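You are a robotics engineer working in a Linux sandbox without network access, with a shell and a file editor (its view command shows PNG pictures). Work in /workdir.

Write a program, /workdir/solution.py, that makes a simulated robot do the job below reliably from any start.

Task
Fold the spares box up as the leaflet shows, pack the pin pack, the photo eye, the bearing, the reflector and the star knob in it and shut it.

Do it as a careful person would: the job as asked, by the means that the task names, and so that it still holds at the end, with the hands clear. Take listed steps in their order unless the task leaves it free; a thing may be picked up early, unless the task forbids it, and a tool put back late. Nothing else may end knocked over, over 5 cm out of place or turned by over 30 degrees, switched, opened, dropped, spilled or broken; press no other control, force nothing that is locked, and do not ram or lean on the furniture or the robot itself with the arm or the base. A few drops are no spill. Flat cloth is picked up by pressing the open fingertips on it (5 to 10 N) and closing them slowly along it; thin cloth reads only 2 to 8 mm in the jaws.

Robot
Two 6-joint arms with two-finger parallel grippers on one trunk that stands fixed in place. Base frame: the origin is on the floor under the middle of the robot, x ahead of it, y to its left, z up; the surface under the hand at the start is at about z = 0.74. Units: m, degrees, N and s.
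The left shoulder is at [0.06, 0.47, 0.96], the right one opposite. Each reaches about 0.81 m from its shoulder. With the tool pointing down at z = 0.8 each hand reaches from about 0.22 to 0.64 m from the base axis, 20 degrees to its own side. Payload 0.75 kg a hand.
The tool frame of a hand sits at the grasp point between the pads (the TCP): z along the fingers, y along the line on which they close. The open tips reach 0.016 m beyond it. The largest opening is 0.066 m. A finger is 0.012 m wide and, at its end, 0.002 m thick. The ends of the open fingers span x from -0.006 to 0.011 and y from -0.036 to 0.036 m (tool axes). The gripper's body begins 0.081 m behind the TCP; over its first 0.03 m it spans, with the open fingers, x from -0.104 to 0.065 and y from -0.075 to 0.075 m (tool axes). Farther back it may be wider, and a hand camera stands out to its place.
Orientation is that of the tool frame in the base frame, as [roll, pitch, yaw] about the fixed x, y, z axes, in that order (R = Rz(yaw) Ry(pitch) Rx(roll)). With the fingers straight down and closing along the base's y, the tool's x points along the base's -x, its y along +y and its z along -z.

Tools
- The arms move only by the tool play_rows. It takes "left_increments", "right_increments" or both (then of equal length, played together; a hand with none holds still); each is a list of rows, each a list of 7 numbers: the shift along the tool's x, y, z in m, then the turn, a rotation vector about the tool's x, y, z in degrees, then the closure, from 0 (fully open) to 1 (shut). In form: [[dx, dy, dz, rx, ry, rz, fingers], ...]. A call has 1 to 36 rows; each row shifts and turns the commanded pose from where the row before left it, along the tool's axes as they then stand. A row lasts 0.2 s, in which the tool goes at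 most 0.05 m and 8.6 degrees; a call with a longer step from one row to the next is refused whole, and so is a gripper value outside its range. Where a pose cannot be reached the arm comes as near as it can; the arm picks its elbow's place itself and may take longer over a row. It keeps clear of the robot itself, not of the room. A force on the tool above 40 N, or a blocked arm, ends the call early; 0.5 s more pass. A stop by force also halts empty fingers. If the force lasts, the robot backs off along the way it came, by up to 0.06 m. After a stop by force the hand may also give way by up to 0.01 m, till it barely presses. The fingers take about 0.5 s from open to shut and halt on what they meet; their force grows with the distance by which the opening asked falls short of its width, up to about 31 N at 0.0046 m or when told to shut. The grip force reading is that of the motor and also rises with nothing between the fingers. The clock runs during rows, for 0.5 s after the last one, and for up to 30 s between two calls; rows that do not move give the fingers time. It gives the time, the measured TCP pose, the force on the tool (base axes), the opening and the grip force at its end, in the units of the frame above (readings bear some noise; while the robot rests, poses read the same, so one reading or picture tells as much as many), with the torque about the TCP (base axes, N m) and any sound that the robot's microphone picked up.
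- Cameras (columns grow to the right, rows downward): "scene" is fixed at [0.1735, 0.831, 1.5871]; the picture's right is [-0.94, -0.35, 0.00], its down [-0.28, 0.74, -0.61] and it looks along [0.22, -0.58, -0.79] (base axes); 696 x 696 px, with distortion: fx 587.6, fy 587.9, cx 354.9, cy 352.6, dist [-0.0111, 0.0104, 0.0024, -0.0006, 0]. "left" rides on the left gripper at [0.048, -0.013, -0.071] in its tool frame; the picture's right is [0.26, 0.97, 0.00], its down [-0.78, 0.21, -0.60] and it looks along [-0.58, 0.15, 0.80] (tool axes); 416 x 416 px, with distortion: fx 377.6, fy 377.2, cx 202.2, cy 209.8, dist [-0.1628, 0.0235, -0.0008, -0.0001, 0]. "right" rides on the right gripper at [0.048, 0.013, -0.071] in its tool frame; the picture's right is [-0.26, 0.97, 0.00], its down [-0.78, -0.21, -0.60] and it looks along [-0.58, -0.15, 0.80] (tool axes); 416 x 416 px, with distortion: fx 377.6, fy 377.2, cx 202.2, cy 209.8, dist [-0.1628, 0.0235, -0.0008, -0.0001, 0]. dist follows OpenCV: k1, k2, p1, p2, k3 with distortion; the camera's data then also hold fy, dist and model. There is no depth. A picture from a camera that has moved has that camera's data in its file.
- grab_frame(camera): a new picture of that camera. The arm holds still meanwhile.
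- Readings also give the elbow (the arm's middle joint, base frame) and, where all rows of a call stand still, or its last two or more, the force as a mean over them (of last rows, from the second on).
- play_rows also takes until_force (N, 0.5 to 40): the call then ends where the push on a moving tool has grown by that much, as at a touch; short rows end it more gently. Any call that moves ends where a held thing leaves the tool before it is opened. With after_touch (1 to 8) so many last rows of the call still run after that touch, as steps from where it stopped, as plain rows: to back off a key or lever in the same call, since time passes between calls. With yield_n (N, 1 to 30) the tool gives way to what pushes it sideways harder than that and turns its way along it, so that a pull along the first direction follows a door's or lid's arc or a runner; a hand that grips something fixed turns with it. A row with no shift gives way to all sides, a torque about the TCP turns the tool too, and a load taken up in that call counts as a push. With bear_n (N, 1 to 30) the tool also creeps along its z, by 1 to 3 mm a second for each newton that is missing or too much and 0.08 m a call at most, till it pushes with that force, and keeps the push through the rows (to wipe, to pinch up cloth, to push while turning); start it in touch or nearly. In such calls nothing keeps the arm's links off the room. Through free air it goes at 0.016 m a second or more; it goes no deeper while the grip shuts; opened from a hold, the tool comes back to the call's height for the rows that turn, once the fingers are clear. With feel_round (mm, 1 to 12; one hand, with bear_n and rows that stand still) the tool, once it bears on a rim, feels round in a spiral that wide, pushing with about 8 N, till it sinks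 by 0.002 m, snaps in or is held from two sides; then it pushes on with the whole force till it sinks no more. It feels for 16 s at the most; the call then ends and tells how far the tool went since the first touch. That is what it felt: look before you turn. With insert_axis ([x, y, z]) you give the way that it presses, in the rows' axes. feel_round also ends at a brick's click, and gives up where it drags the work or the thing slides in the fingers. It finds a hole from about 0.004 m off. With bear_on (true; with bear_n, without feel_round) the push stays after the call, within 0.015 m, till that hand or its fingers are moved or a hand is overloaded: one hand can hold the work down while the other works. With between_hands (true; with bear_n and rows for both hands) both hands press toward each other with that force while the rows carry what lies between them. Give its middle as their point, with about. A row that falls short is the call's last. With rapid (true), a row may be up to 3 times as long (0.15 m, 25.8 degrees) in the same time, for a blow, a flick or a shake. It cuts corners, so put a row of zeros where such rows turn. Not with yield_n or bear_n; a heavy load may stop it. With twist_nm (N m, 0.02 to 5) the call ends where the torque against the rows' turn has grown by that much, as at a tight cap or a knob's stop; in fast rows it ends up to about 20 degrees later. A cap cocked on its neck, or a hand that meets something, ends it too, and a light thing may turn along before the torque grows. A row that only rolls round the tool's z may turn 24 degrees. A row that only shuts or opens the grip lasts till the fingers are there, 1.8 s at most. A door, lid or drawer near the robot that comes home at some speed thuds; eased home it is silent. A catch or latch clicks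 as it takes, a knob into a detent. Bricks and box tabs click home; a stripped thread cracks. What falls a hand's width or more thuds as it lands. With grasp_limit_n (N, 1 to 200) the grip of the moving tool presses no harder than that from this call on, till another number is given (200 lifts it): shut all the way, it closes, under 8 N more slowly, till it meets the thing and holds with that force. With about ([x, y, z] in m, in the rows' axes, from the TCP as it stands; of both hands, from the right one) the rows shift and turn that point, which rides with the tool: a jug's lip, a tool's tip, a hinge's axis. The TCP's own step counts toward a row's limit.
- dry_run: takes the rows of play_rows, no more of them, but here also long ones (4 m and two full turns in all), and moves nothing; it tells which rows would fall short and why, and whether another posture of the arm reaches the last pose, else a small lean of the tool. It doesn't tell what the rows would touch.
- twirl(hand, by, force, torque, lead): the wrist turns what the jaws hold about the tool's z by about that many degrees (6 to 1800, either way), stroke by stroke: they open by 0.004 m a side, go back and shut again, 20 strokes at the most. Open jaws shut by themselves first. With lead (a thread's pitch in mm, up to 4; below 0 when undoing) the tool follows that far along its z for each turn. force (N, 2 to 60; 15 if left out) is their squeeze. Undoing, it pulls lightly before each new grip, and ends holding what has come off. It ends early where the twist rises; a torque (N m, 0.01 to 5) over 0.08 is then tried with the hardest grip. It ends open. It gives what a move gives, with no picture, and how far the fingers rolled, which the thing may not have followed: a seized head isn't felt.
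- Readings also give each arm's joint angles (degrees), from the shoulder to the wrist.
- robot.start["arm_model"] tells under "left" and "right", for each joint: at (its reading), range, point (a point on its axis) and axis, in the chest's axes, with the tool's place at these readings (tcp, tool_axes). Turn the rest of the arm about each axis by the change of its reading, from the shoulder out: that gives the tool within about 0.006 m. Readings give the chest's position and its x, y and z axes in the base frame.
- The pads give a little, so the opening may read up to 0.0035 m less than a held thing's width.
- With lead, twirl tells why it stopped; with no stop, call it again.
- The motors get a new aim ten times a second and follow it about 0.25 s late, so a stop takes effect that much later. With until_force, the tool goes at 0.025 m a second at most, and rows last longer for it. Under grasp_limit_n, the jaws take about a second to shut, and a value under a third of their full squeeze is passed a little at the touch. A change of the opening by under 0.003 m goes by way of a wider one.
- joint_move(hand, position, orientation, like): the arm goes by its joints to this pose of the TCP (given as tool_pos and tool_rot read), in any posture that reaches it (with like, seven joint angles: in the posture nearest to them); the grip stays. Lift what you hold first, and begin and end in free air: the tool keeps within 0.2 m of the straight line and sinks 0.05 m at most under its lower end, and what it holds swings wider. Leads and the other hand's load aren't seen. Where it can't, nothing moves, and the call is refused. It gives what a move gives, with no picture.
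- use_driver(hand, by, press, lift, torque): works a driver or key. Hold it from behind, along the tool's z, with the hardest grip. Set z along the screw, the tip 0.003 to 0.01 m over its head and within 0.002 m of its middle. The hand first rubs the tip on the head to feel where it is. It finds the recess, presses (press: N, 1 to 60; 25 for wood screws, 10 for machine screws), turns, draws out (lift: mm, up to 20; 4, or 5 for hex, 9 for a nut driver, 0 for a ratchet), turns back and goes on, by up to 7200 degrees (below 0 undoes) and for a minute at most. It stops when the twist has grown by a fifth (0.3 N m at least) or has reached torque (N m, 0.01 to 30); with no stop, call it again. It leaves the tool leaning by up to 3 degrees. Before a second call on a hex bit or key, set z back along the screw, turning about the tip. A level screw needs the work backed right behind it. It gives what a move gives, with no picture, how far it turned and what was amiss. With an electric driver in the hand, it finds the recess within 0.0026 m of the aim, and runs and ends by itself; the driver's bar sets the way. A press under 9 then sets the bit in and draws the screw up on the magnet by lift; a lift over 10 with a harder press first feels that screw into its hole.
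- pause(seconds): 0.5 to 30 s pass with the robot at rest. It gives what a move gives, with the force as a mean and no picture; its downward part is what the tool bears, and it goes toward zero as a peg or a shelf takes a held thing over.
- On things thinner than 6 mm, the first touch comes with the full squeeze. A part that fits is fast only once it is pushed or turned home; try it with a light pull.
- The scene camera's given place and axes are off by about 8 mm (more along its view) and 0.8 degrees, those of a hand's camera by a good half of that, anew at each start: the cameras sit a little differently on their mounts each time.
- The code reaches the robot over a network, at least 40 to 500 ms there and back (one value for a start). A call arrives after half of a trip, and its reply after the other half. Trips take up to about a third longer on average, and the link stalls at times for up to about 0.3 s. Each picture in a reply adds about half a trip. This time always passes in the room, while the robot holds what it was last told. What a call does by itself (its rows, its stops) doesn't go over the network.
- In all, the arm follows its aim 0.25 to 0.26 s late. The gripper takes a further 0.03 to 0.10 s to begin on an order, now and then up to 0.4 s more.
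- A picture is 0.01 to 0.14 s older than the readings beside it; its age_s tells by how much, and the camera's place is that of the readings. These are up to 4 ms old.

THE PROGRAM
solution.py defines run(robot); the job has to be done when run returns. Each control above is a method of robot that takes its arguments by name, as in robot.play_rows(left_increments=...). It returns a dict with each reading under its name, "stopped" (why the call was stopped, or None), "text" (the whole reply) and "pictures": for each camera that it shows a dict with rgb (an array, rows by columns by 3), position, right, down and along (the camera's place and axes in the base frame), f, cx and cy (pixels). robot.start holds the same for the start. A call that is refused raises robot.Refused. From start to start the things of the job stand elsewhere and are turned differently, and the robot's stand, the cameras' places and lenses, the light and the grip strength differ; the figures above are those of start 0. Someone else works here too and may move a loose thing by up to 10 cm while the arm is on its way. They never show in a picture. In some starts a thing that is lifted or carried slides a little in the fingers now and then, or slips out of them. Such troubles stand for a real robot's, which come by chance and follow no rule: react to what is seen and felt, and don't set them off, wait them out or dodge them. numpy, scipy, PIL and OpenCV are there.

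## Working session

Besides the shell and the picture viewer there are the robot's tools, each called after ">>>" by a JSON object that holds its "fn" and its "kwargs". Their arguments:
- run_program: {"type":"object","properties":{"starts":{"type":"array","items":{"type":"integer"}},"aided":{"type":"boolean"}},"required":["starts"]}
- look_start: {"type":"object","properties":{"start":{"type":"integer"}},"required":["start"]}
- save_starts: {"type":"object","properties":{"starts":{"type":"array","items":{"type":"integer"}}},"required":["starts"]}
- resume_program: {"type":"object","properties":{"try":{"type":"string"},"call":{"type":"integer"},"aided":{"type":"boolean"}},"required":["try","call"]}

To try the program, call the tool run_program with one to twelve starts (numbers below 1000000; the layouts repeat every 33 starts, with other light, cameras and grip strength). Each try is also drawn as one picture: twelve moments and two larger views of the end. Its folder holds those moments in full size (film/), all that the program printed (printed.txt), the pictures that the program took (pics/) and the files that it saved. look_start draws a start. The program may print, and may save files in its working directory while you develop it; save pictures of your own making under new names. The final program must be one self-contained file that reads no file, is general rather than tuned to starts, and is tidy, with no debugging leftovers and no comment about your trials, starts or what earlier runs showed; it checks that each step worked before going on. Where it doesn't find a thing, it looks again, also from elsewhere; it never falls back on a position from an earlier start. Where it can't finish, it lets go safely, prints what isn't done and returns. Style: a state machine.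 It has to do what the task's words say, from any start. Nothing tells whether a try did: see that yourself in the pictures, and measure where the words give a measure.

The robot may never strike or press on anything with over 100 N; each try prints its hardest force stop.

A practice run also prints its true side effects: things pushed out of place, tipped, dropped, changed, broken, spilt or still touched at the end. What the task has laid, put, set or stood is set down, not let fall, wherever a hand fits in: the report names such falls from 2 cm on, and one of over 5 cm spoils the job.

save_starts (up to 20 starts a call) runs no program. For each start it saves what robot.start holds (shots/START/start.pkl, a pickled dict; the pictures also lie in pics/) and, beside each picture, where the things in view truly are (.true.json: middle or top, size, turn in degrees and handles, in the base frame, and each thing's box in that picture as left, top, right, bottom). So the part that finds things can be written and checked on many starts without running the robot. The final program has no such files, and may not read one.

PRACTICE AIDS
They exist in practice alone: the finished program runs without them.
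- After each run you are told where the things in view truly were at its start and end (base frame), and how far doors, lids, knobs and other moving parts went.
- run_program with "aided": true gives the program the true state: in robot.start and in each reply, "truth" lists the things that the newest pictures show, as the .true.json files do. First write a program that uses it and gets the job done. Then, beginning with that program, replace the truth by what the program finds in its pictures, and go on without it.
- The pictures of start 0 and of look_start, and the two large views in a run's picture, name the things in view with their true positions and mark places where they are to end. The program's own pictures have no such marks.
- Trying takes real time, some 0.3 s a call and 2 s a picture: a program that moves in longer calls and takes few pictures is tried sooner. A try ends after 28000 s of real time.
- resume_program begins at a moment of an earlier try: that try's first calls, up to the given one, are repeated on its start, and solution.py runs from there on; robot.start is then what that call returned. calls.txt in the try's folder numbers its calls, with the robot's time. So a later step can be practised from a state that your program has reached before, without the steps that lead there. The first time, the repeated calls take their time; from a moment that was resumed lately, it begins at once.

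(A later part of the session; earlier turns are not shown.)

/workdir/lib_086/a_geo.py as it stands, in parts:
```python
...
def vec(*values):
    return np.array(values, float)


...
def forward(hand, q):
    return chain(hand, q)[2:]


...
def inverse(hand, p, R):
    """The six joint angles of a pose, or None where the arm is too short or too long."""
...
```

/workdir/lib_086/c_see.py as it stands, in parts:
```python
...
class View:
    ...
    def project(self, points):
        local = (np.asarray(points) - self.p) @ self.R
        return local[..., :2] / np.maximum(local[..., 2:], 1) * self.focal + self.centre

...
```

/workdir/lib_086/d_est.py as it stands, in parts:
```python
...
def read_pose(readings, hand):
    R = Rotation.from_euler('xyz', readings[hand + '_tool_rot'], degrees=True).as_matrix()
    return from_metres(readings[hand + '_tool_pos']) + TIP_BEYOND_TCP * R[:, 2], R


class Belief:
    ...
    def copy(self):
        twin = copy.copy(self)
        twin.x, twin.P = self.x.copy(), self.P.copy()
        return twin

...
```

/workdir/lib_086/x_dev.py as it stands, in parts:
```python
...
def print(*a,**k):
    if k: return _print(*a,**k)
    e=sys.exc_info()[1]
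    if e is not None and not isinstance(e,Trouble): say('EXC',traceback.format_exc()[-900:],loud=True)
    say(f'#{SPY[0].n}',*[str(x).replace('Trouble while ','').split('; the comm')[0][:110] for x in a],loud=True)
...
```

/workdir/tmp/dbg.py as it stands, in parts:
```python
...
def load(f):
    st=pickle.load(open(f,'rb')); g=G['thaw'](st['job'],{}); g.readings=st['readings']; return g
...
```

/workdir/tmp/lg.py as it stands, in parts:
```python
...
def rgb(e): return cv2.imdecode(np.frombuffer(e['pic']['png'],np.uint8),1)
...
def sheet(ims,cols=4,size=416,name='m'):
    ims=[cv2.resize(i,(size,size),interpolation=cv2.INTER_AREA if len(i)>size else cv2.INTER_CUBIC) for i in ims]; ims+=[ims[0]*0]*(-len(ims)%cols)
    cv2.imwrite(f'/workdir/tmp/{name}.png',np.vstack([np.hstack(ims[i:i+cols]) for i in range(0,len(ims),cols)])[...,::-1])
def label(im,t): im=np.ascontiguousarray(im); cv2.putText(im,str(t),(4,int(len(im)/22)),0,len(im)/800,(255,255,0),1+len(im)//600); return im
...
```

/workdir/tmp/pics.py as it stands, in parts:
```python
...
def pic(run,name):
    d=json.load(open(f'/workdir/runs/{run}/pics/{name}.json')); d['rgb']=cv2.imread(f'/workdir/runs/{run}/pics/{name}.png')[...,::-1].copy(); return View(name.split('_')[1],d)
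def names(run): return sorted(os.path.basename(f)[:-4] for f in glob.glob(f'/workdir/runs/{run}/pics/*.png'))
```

```bash
cd /workdir && ls runs/086_start112/film && cat tmp/pics.py tmp/d3.py && python -c "
from PIL import Image
print(Image.open('runs/086_start112/film.png').size)
import glob
for f in sorted(glob.glob('runs/086_start112/film/*')): 
    try: print(f,Image.open(f).size)
    except Exception as e: pass
"
```

```text
00_0s.png
01_79s.png
02_148s.png
03_256s.png
04_440s.png
05_521s.png
06_683s.png
07_809s.png
08_915s.png
09_987s.png
10_1052s.png
11_1130s.png
exec(open('/workdir/tmp/lg.py').read())
import json
def pic(run,name):
    d=json.load(open(f'/workdir/runs/{run}/pics/{name}.json')); d['rgb']=cv2.imread(f'/workdir/runs/{run}/pics/{name}.png')[...,::-1].copy(); return View(name.split('_')[1],d)
def names(run): return sorted(os.path.basename(f)[:-4] for f in glob.glob(f'/workdir/runs/{run}/pics/*.png'))
exec(open('/workdir/tmp/pics.py').read())
run='084_start101'; N=[n for n in names(run) if 622<=int(n[:3])<=650]
print(N); ims=[]
for n in N:
    v=pic(run,n); im=v.rgb
    if v.camera=='scene': u=np.clip(v.project(vec(400,-60,30)).astype(int),150,546); im=im[u[1]-150:u[1]+150,u[0]-150:u[0]+150]
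    ims.append(label(im.copy(),n))
sheet(ims,cols=4,size=360)
(1280, 1000)
runs/086_start112/film/00_0s.png (640, 400)
runs/086_start112/film/01_79s.png (640, 400)
runs/086_start112/film/02_148s.png (640, 400)
runs/086_start112/film/03_256s.png (640, 400)
runs/086_start112/film/04_440s.png (640, 400)
runs/086_start112/film/05_521s.png (640, 400)
runs/086_start112/film/06_683s.png (640, 400)
runs/086_start112/film/07_809s.png (640, 400)
runs/086_start112/film/08_915s.png (640, 400)
runs/086_start112/film/09_987s.png (640, 400)
runs/086_start112/film/10_1052s.png (640, 400)
runs/086_start112/film/11_1130s.png (640, 400)
```

View /workdir/runs/086_start115/film.png

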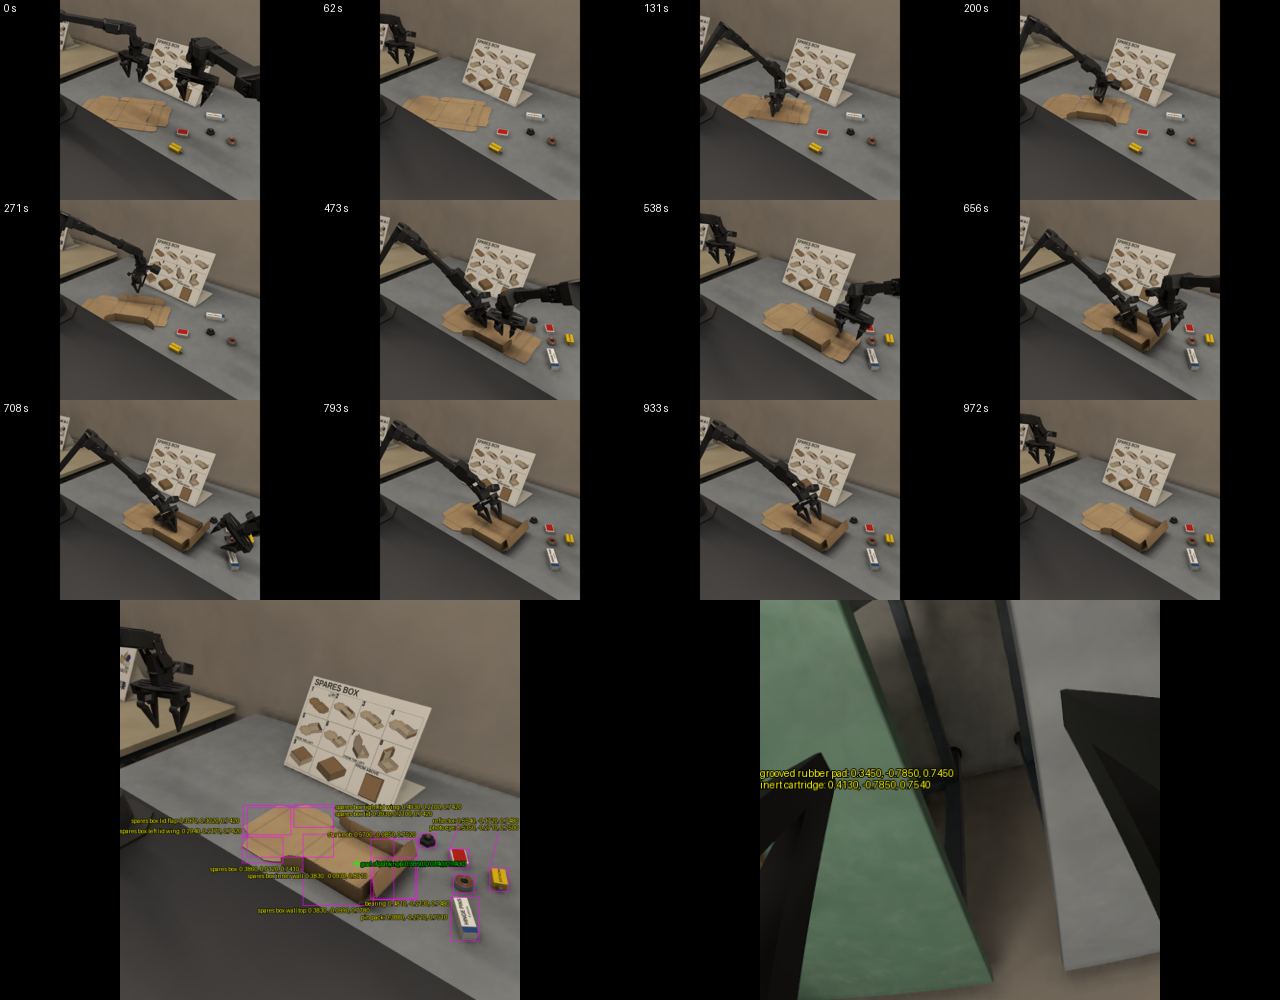

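```bash
cd /workdir && cat > tmp/ends.py <<'E'
exec(open('/workdir/tmp/pics.py').read())
ims=[]
for d in sorted(glob.glob(f'/workdir/runs/{sys.argv[1]}_*')):
    run=d.split('/')[-1]; N=names(run)
    s=[n for n in N if 'scene' in n][-1]; r=[n for n in N if 'right' in n][-1]
    v=pic(run,s); u=np.clip(v.project(vec(400,-40,30)).astype(int),170,526)
    ims.append(label(v.rgb[u[1]-170:u[1]+170,u[0]-170:u[0]+170].copy(),run[-3:])); ims.append(label(pic(run,r).rgb.copy(),run[-3:]))
sheet(ims,cols=6,size=280)
E
python tmp/ends.py 086; sed -n '255,300p' runs/086_start115/calls.txt | cut -c1-200; ls runs/086_start115/pics | tr '\n' ' ' | tail -c 2500
```

```text
255 502.4 s grab_frame
256 507.1 s play_rows
257 512.2 s play_rows
258 515.5 s play_rows
259 515.7 s grab_frame
260 517.2 s play_rows
261 517.3 s grab_frame
262 518.4 s play_rows
263 520.3 s play_rows
264 521.1 s play_rows
265 522.0 s play_rows
266 523.0 s play_rows
267 523.9 s play_rows
268 524.8 s play_rows
269 526.1 s play_rows
270 528.4 s play_rows
271 532.2 s pause
272 533.5 s play_rows
273 537.2 s play_rows
274 537.4 s grab_frame
275 537.6 s grab_frame
276 539.4 s play_rows
277 539.6 s grab_frame
278 540.6 s play_rows
279 542.5 s play_rows
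280 543.4 s play_rows
281 544.3 s play_rows
282 545.2 s play_rows
283 546.1 s play_rows
284 547.0 s play_rows
285 548.3 s play_rows
286 550.6 s play_rows
287 554.3 s pause
288 555.6 s play_rows
289 559.4 s play_rows
290 559.5 s grab_frame
291 559.8 s grab_frame
292 564.6 s play_rows
293 569.5 s play_rows
294 569.7 s grab_frame
295 570.0 s grab_frame
296 572.3 s play_rows
297 574.8 s play_rows
298 578.5 s play_rows
299 578.7 s grab_frame
300 581.4 s play_rows
ene.png 061_left.json 061_left.png 070_left.json 070_left.png 071_scene.json 071_scene.png 073_left.json 073_left.png 080_left.json 080_left.png 081_scene.json 081_scene.png 083_left.json 083_left.png 093_left.json 093_left.png 094_scene.json 094_scene.png 096_left.json 096_left.png 098_left.json 098_left.png 113_left.json 113_left.png 114_scene.json 114_scene.png 116_left.json 116_left.png 128_left.json 128_left.png 129_scene.json 129_scene.png 131_left.json 131_left.png 156_left.json 156_left.png 157_scene.json 157_scene.png 159_left.json 159_left.png 167_left.json 167_left.png 168_scene.json 168_scene.png 170_left.json 170_left.png 177_left.json 177_left.png 178_scene.json 178_scene.png 180_left.json 180_left.png 189_left.json 189_left.png 190_scene.json 190_scene.png 192_left.json 192_left.png 201_left.json 201_left.png 202_scene.json 202_scene.png 205_right.json 205_right.png 217_right.json 217_right.png 230_right.json 230_right.png 241_right.json 241_right.png 255_left.json 255_left.png 260_left.json 260_left.png 261_scene.json 261_scene.png 263_left.json 263_left.png 264_scene.json 264_scene.png 268_right.json 268_right.png 276_right.json 276_right.png 277_scene.json 277_scene.png 279_right.json 279_right.png 286_right.json 286_right.png 287_scene.json 287_scene.png 291_right.json 291_right.png 293_right.json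 293_right.png 307_right.json 307_right.png 308_scene.json 308_scene.png 310_right.json 310_right.png 323_right.json 323_right.png 324_scene.json 324_scene.png 327_left.json 327_left.png 328_scene.json 328_scene.png 332_right.json 332_right.png 349_right.json 349_right.png 350_scene.json 350_scene.png 352_right.json 352_right.png 369_right.json 369_right.png 370_scene.json 370_scene.png 372_right.json 372_right.png 373_scene.json 373_scene.png 389_right.json 389_right.png 391_scene.json 391_scene.png 393_right.json 393_right.png 394_scene.json 394_scene.png 405_scene.json 405_scene.png 407_left.json 407_left.png 408_scene.json 408_scene.png 412_right.json 412_right.png 423_scene.json 423_scene.png 425_left.json 425_left.png 426_scene.json 426_scene.png 430_right.json 430_right.png 441_scene.json 441_scene.png 443_left.json 443_left.png 444_scene.json 444_scene.png 448_right.json 448_right.png 459_scene.json 459_scene.png 461_left.json 461_left.png 462_scene.json 462_scene.png 466_right.json 466_right.png 477_scene.json 477_scene.png 479_left.json 479_left.png 480_scene.json 480_scene.png 484_right.json 484_right.png 495_scene.json 495_scene.png 
```

View /workdir/tmp/m.png

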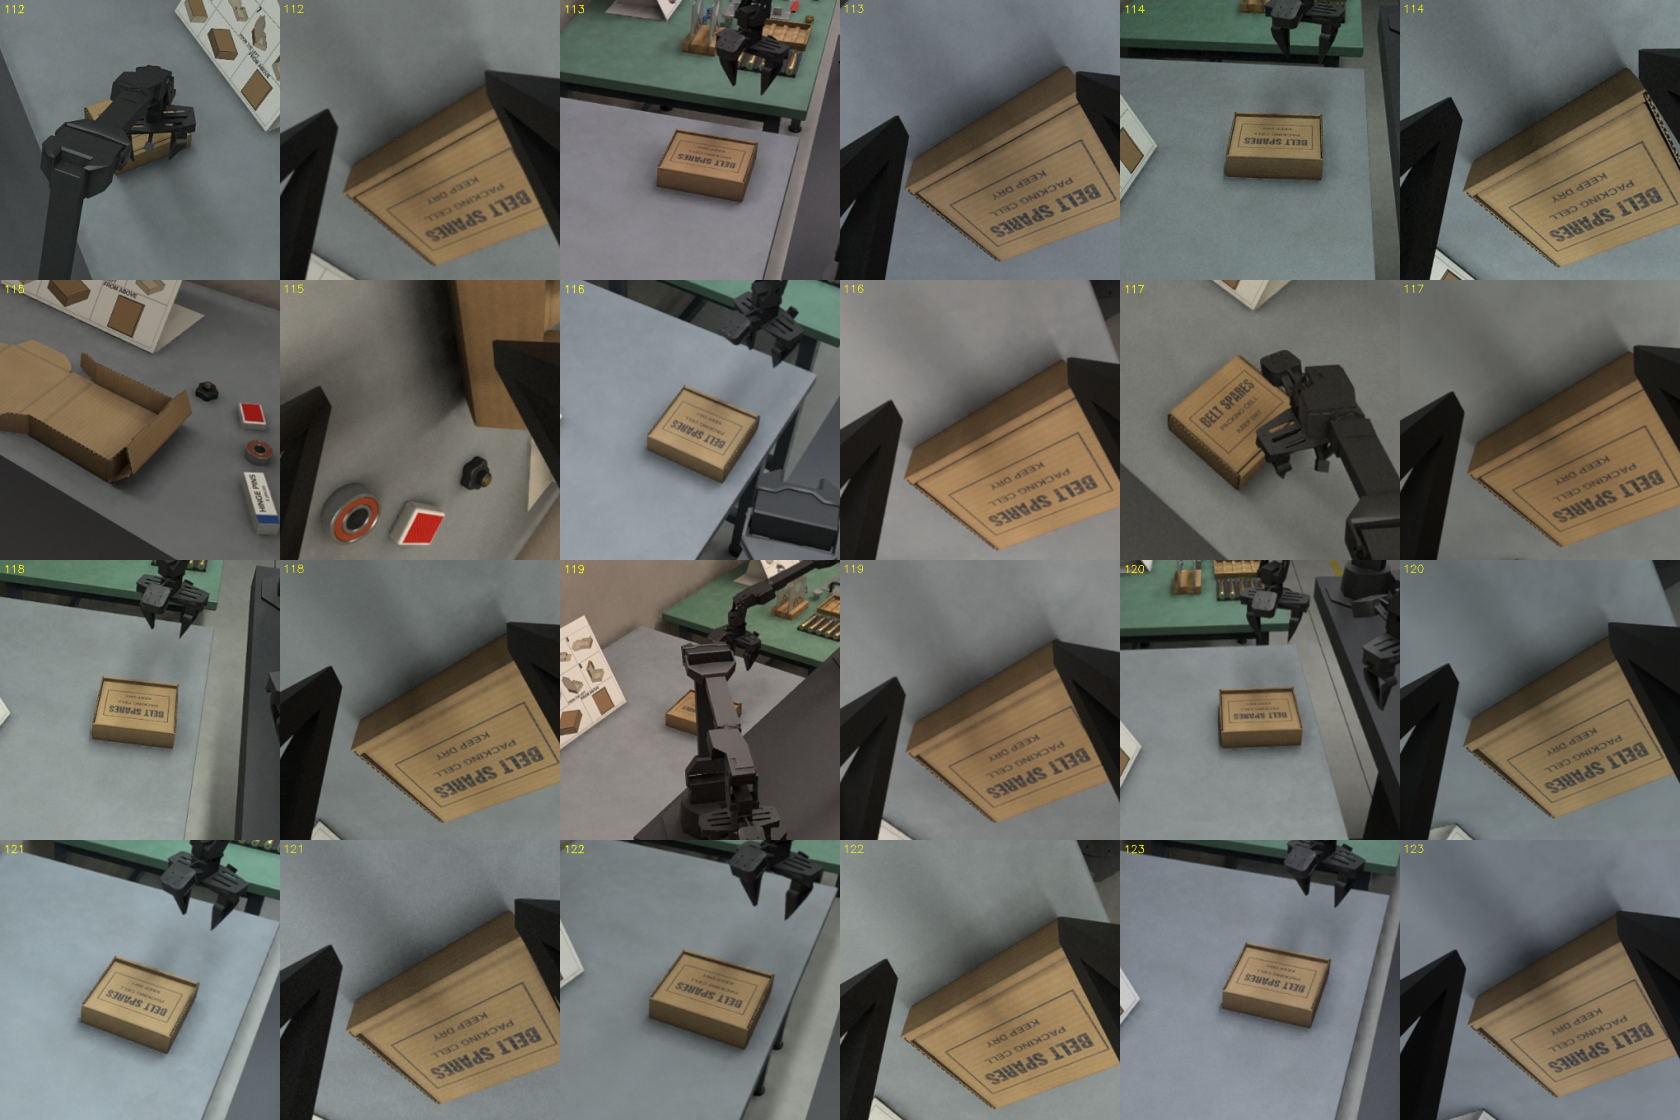

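```bash
cd /workdir && cat > tmp/d4.py <<'E'
exec(open('/workdir/tmp/pics.py').read())
run,lo,hi=sys.argv[1],int(sys.argv[2]),int(sys.argv[3]); N=[n for n in names(run) if lo<=int(n[:3])<=hi]
print(N); ims=[]
for n in N:
    v=pic(run,n); im=v.rgb
    if v.camera=='scene': u=np.clip(v.project(vec(390,-40,30)).astype(int),110,586); im=im[u[1]-110:u[1]+110,u[0]-110:u[0]+110]
    ims.append(label(im.copy(),n))
sheet(ims,cols=4,size=400)
E
python tmp/d4.py 086_start115 307 412; sed -n '300,400p' runs/086_start115/calls.txt | tr '\n' ';'; ls runs/086_start115
```

```text
['307_right', '308_scene', '310_right', '323_right', '324_scene', '327_left', '328_scene', '332_right', '349_right', '350_scene', '352_right', '369_right', '370_scene', '372_right', '373_scene', '389_right', '391_scene', '393_right', '394_scene', '405_scene', '407_left', '408_scene', '412_right']
300 581.4 s play_rows;301 586.8 s play_rows;302 590.5 s play_rows;303 591.5 s play_rows;304 593.2 s play_rows;305 594.9 s play_rows;306 596.5 s play_rows;307 598.0 s play_rows;308 599.5 s play_rows;309 601.6 s play_rows;310 603.3 s play_rows;311 604.8 s play_rows;312 606.3 s play_rows;313 610.8 s play_rows;314 614.3 s play_rows;315 614.5 s grab_frame;316 614.7 s grab_frame;317 621.5 s play_rows;318 621.7 s grab_frame;319 624.5 s play_rows;320 629.2 s play_rows;321 632.1 s play_rows;322 633.2 s play_rows;323 634.9 s play_rows;324 636.6 s play_rows;325 637.7 s play_rows;326 639.2 s play_rows;327 640.7 s play_rows;328 642.9 s play_rows;329 644.5 s play_rows;330 646.0 s play_rows;331 647.5 s play_rows;332 652.0 s play_rows;333 655.5 s play_rows;334 655.7 s grab_frame;335 656.0 s grab_frame;336 663.7 s play_rows;337 663.9 s grab_frame;338 664.2 s grab_frame;339 667.4 s play_rows;340 672.2 s play_rows;341 675.1 s play_rows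;342 676.2 s play_rows;343 677.9 s play_rows;344 679.6 s play_rows;345 681.2 s play_rows;346 682.7 s play_rows;347 684.1 s play_rows;348 686.2 s play_rows;349 688.0 s play_rows;350 689.4 s play_rows;351 690.9 s play_rows;352 695.5 s play_rows;353 699.0 s play_rows;354 699.3 s grab_frame;355 699.6 s grab_frame;356 707.5 s play_rows;357 707.7 s grab_frame;358 708.1 s grab_frame;359 711.1 s play_rows;360 715.9 s play_rows;361 718.9 s play_rows;362 720.0 s play_rows;363 722.1 s play_rows;364 724.0 s play_rows;365 726.5 s play_rows;366 728.4 s play_rows;367 732.7 s play_rows;368 738.2 s play_rows;369 738.4 s grab_frame;370 745.5 s play_rows;371 745.7 s grab_frame;372 746.0 s grab_frame;373 748.9 s play_rows;374 751.4 s play_rows;375 754.9 s play_rows;376 755.1 s grab_frame;377 757.9 s play_rows;378 762.9 s play_rows;379 765.8 s play_rows;380 766.9 s play_rows;381 768.9 s play_rows;382 770.8 s play_rows;383 773.3 s play_rows;384 775.2 s play_rows;385 779.5 s play_rows;386 785.0 s play_rows;387 785.2 s grab_frame;388 792.4 s play_rows;389 792.5 s grab_frame;390 792.8 s grab_frame;391 795.7 s play_rows;392 798.2 s play_rows;393 801.8 s play_rows;394 802.0 s grab_frame;395 804.7 s play_rows;396 809.6 s play_rows;397 812.4 s play_rows;398 813.5 s play_rows;399 815.4 s play_rows;400 817.3 s play_rows;calls.txt
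film
film.png
pics
printed.txt
solution.py
```

View /workdir/tmp/m.png

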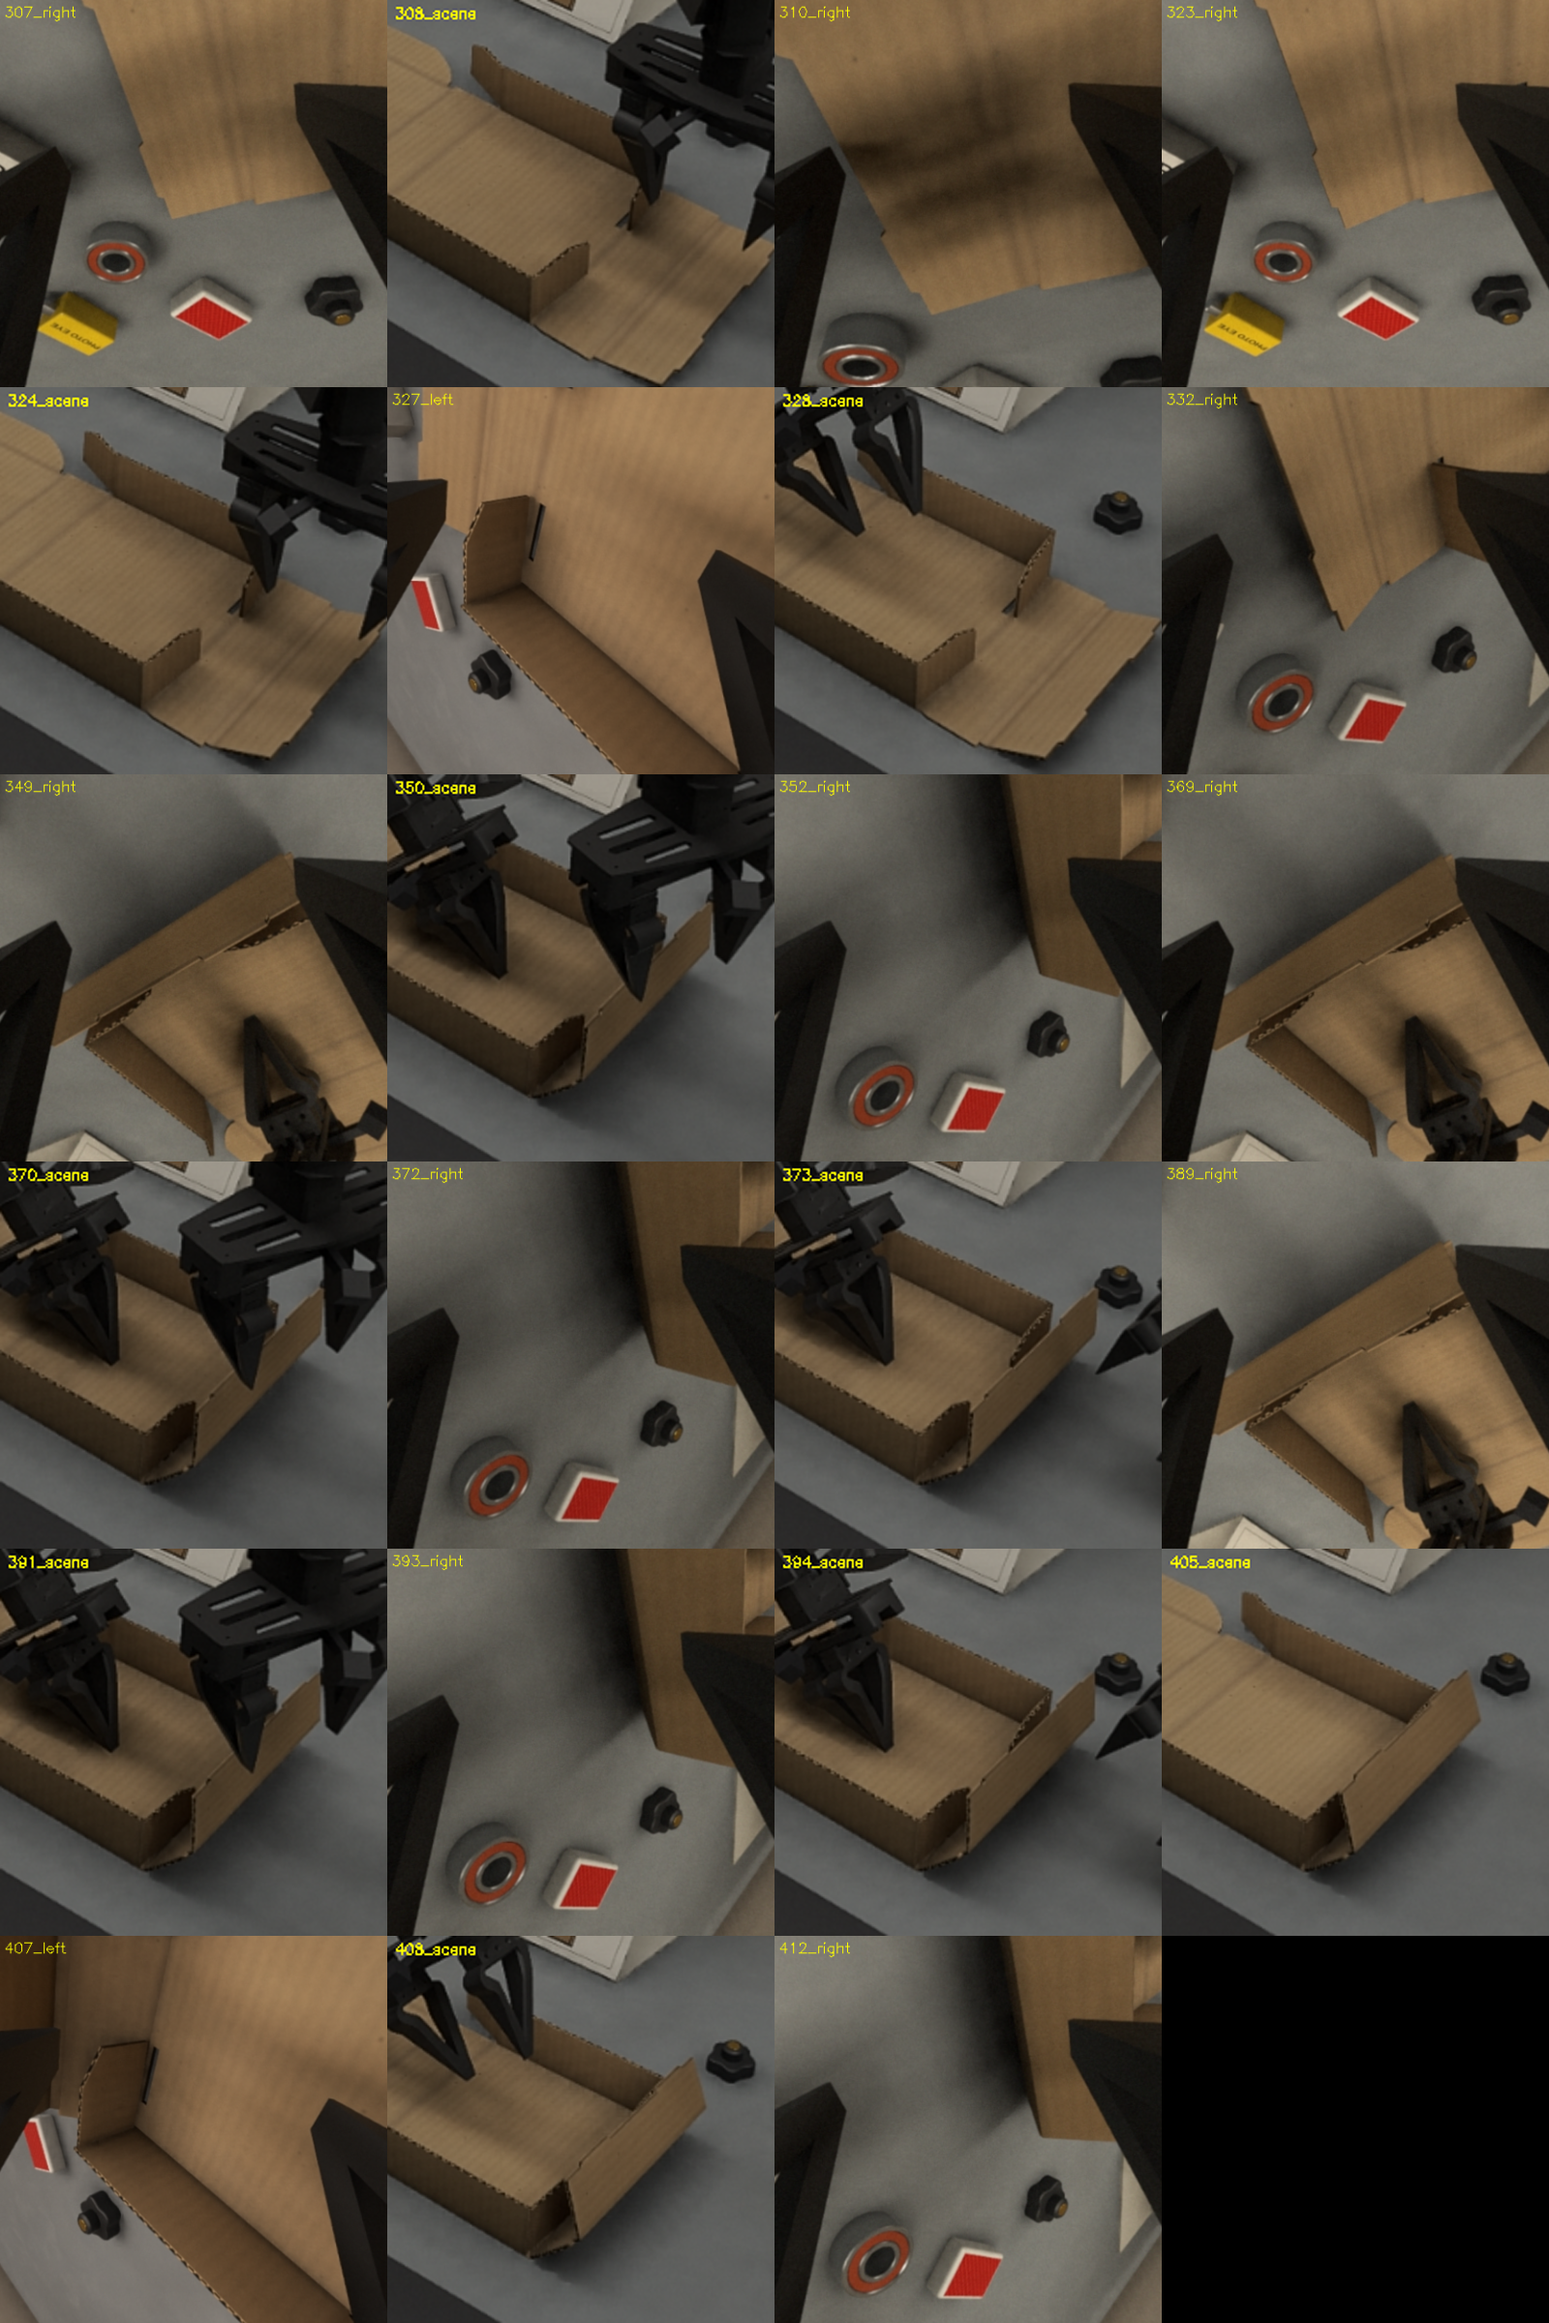

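```bash
cd /workdir && cat tmp/lg.py && cat > tmp/d5.py <<'E'
exec(open('/workdir/tmp/pics.py').read())
import pickle
ims=[]
for run in sys.argv[1:]:
    N=[n for n in names(run) if 'right' in n]
    v=pic(run,N[0]); print(run,N[:8], v.p, v.focal)
    for n in N[:6]:
        ims.append(label(pic(run,n).rgb.copy(),n))
sheet(ims,cols=6,size=300)
E
python tmp/d5.py 086_start115 086_start114; cat runs/086_start115/pics/332_right.json
```

```text
import sys,pickle,numpy as np,os,glob,builtins
os.makedirs('/tmp/g',exist_ok=True); os.chdir('/tmp/g')
src=''.join(open(f).read() for f in sorted(glob.glob('/workdir/lib/[a-w]_*.py')))
exec(compile(src,'lib','exec'))
_dev=open('/workdir/lib/x_dev.py').read(); exec(_dev[_dev.index('TN='):_dev.index('def slim')])
np.set_printoptions(precision=1,suppress=True,linewidth=200)
def log(run): return pickle.load(open(f'/workdir/runs/{run}/log.pkl','rb'))
def rgb(e): return cv2.imdecode(np.frombuffer(e['pic']['png'],np.uint8),1)
def belief(e): return thaw(e['belief'],{})
def view(e,b=None):
    b=b or belief(e); return b.adopt(View(e['cam'],dict(e['pic'],rgb=rgb(e))))
def ck(run,n):
    st=pickle.load(open(f'/workdir/runs/{run}/ck_{n}.pkl','rb')); g=thaw(st['job'],{}); g.readings=st['readings']; return g
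def sheet(ims,cols=4,size=416,name='m'):
    ims=[cv2.resize(i,(size,size),interpolation=cv2.INTER_AREA if len(i)>size else cv2.INTER_CUBIC) for i in ims]; ims+=[ims[0]*0]*(-len(ims)%cols)
    cv2.imwrite(f'/workdir/tmp/{name}.png',np.vstack([np.hstack(ims[i:i+cols]) for i in range(0,len(ims),cols)])[...,::-1])
def label(im,t): im=np.ascontiguousarray(im); cv2.putText(im,str(t),(4,int(len(im)/22)),0,len(im)/800,(255,255,0),1+len(im)//600); return im
def crop(e,r=150):
    im=rgb(e)
    if e['cam']!='scene': return im
    b=belief(e); v=view(e,b); u=np.clip(v.project(b.box.at(0,60)).astype(int),r,696-r); return v.rgb[u[1]-r:u[1]+r,u[0]-r:u[0]+r]
086_start115 ['000_right', '018_right', '020_right', '023_right', '205_right', '217_right', '230_right', '241_right'] [296.3 -59.2 315.1] [377.6 377.2]
086_start114 ['000_right', '017_right', '020_right', '023_right', '028_right', '042_right', '200_right', '212_right'] [290.1 -87.3 345.4] [377.6 377.2]
{"position": [0.329, -0.2091, 0.8829], "right": [0.3082, 0.7721, 0.5558], "down": [0.7366, -0.5634, 0.3742], "along": [0.602, 0.2941, -0.7424], "f": 377.6, "cx": 202.2, "cy": 209.8, "fy": 377.2, "dist": [-0.1628, 0.0235, -0.0008, -0.0001, 0], "model": "radial", "age_s": 0.047}
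```

>>> {"fn": "save_starts", "kwargs": {"starts": [115]}}

```text
shots/115: start.pkl, pics/000_scene.true.json, pics/000_right.true.json, pics/000_left.true.json
```

View /workdir/tmp/m.png

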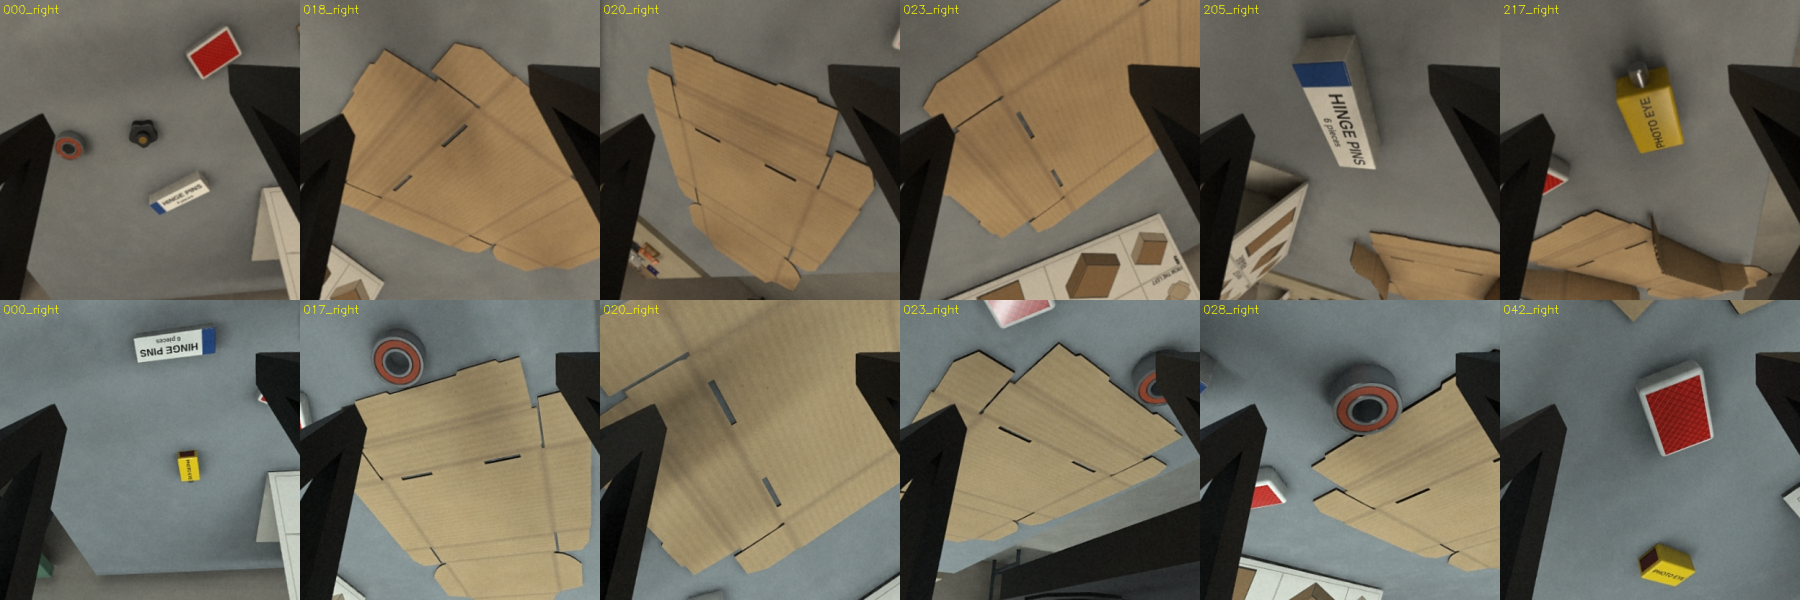

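```bash
cd /workdir && cat > tmp/rl.py <<'E'
exec(open('/workdir/tmp/lg.py').read())
for d in sorted(glob.glob(f'/workdir/runs/{sys.argv[1]}_*/calls.pkl')):
    run=d.split('/')[-2]; C=pickle.load(open(d,'rb')); T=[c for c in C if c['who'][:2]==['move','roll'] or c['who'][:2]==['move','roll2']]
    out=[]; last=-9
    for c in T:
        if c['n']-last>1: out.append('\n   #%d'%c['n'])
        last=c['n']
        p,R=forward('right',inverse('right',*read_pose(c['r'],'right'))+c['off']['right']); bp,bR=c['box']; o=c['r']['right_opening']*1000
        y=R[:,1]*np.sign(R[:,1]@bR[:,1]); tip=(p+y*o/2-bp)@bR; f=np.array(c['r']['right_contact_force'])@bR
        out.append(f'({tip[1]:.0f},{tip[2]:.0f}|{o:.0f}|{f[1]:.0f},{f[2]:.0f})')
    print(run,' '.join(out).lstrip('\n'))
E
python tmp/rl.py '08[25]'
```

```text
082_start53    #280 (-183,4|0|-2,5) (-87,77|0|-10,2) (-64,46|32|-2,10) (-64,41|28|-6,14) (-49,22|40|-7,5) (-48,9|35|2,5) (-60,4|21|12,1)
082_start58    #313 (-183,6|0|-3,5) (-83,76|0|-8,2) (-62,44|32|-3,8) (-61,40|28|-6,14) (-45,19|40|-7,5) (-46,6|34|-1,5) (-59,3|21|11,-5)
082_start59    #245 (-181,7|0|-4,5) (-85,76|0|-10,2) (-64,45|32|-3,10) (-64,41|28|-7,14) (-49,22|40|-8,6) (-49,10|34|-1,8) (-60,8|21|3,-4)
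082_start62    #255 (-182,4|0|-2,5) (-87,76|0|-9,2) (-65,45|32|-2,10) (-64,41|28|-5,14) (-48,22|40|-8,5) (-47,11|34|0,8) (-58,9|22|11,-3)
082_start63    #279 (-180,3|0|-2,5) (-86,76|0|-9,2) (-66,44|31|-4,10) (-66,43|27|-9,19) (-46,35|40|-9,18) (-48,10|31|2,5) (-58,9|21|12,-3)
082_start65    #263 (-181,4|0|-1,5) (-88,77|0|-9,1) (-64,47|32|-3,9) (-64,42|28|-6,15) (-48,23|40|-6,7) (-48,10|32|2,5) (-56,8|23|14,-5)
082_start75    #283 (-181,2|0|-2,4) (-89,77|0|-9,2) (-66,46|32|-3,10) (-66,45|27|-9,18) (-48,25|40|-6,7) (-49,8|32|0,4) (-61,5|20|7,-8)
082_start80    #241 (-181,7|0|-2,4) (-86,74|0|-9,2) (-63,43|32|-3,10) (-62,40|28|-6,14) (-47,22|40|-8,8) (-47,9|32|2,8) (-56,8|22|11,-2)
082_start81    #262 (-183,6|0|1,3) (-85,77|0|-9,3) (-64,45|32|-2,9) (-64,43|27|-8,18) (-46,24|41|-6,7) (-46,12|36|4,1) (-49,10|32|3,5) (-60,10|20|6,-4)
082_start82    #361 (-181,3|0|-3,5) (-86,77|0|-8,2) (-64,45|32|-4,10) (-63,41|28|-5,13) (-49,20|40|-9,5) (-47,10|37|3,-2) (-48,9|37|1,-0) (-49,8|34|2,-0) (-49,8|34|-1,6) (-59,7|23|11,-4)
082_start83    #269 (-182,4|0|-4,3) (-87,76|0|-10,2) (-66,44|32|-4,10) (-65,44|27|-10,21) (-46,30|40|-8,12) (-47,8|33|-2,3) (-59,6|21|12,-5)
082_start85    #361 (-181,4|0|-2,5) (-86,75|0|-9,2) (-63,44|32|-2,10) (-63,39|28|-4,13) (-47,21|40|-9,5) (-49,3|33|-4,0) (-49,3|33|2,-6) (-60,4|22|9,-6)
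085_start101    #308 (-182,4|0|-4,3) (-86,76|0|-10,2) (-65,46|32|-4,10) (-65,39|28|-4,12) (-48,21|40|-9,6) (-52,7|32|-2,7) (-62,6|21|10,-3)
085_start104    #265 (-184,2|0|-3,5) (-84,77|0|-9,2) (-61,48|32|-3,10) (-61,38|28|-3,9) (-47,22|40|-8,6) (-48,12|34|-1,8) (-59,10|22|8,-2)
085_start107    #256 (-183,3|0|-2,4) (-86,77|0|-10,2) (-63,47|32|-3,11) (-63,42|28|-5,14) (-48,22|41|-8,5) (-47,7|34|-2,3) (-57,6|23|14,-4)
085_start212    #246 (-183,4|0|-3,3) (-86,76|0|-9,2) (-63,46|32|-3,11) (-63,40|28|-6,14) (-47,21|40|-8,6) (-46,11|37|-3,1) (-48,10|33|-10,7) (-59,10|20|13,-3)
085_start213    #260 (-181,5|0|-1,5) (-87,76|0|-9,2) (-64,44|32|-2,9) (-64,40|28|-4,12) (-49,21|40|-7,6) (-50,4|32|2,3) (-62,3|20|7,-7)
085_start214    #238 (-182,5|0|-2,5) (-85,75|0|-8,2) (-64,46|32|-3,9) (-65,43|27|-7,17) (-47,22|40|-8,6) (-47,10|34|0,7) (-58,9|22|10,-3)
085_start215    #266 (-183,3|0|-2,5) (-86,76|0|-9,2) (-63,44|32|-2,9) (-63,43|27|-7,18) (-48,23|40|-9,7) (-47,10|33|-2,4) (-57,8|22|12,-3)
085_start216    #315 (-183,5|0|-2,4) (-86,77|0|-10,2) (-64,46|32|-3,11) (-64,45|28|-8,19) (-47,24|40|-8,6) (-47,7|32|1,-1) (-46,7|37|0,2) (-60,7|20|11,-5)
085_start217    #290 (-182,5|0|-2,6) (-87,76|0|-9,2) (-65,44|32|-4,9) (-66,44|27|-11,20) (-47,38|38|-13,21) (-49,9|34|2,4) (-59,8|20|13,-1)
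085_start218    #349 (-184,5|0|-3,4) (-86,76|0|-8,1) (-64,45|32|-3,10) (-64,43|28|-8,19) (-48,22|40|-7,5) (-47,8|34|0,5) (-58,7|22|11,-5)
085_start219    #278 (-181,5|0|-4,4) (-85,77|0|-8,2) (-65,45|32|-4,10) (-65,44|27|-8,17) (-48,24|40|-8,6) (-45,9|36|-0,-0) (-52,7|31|6,-0) (-62,8|20|6,-4)
085_start220    #258 (-182,4|0|-1,4) (-87,77|0|-9,2) (-66,45|31|-5,11) (-66,44|27|-9,18) (-46,29|40|-6,8) (-48,12|32|2,7) (-58,9|21|11,0)
```

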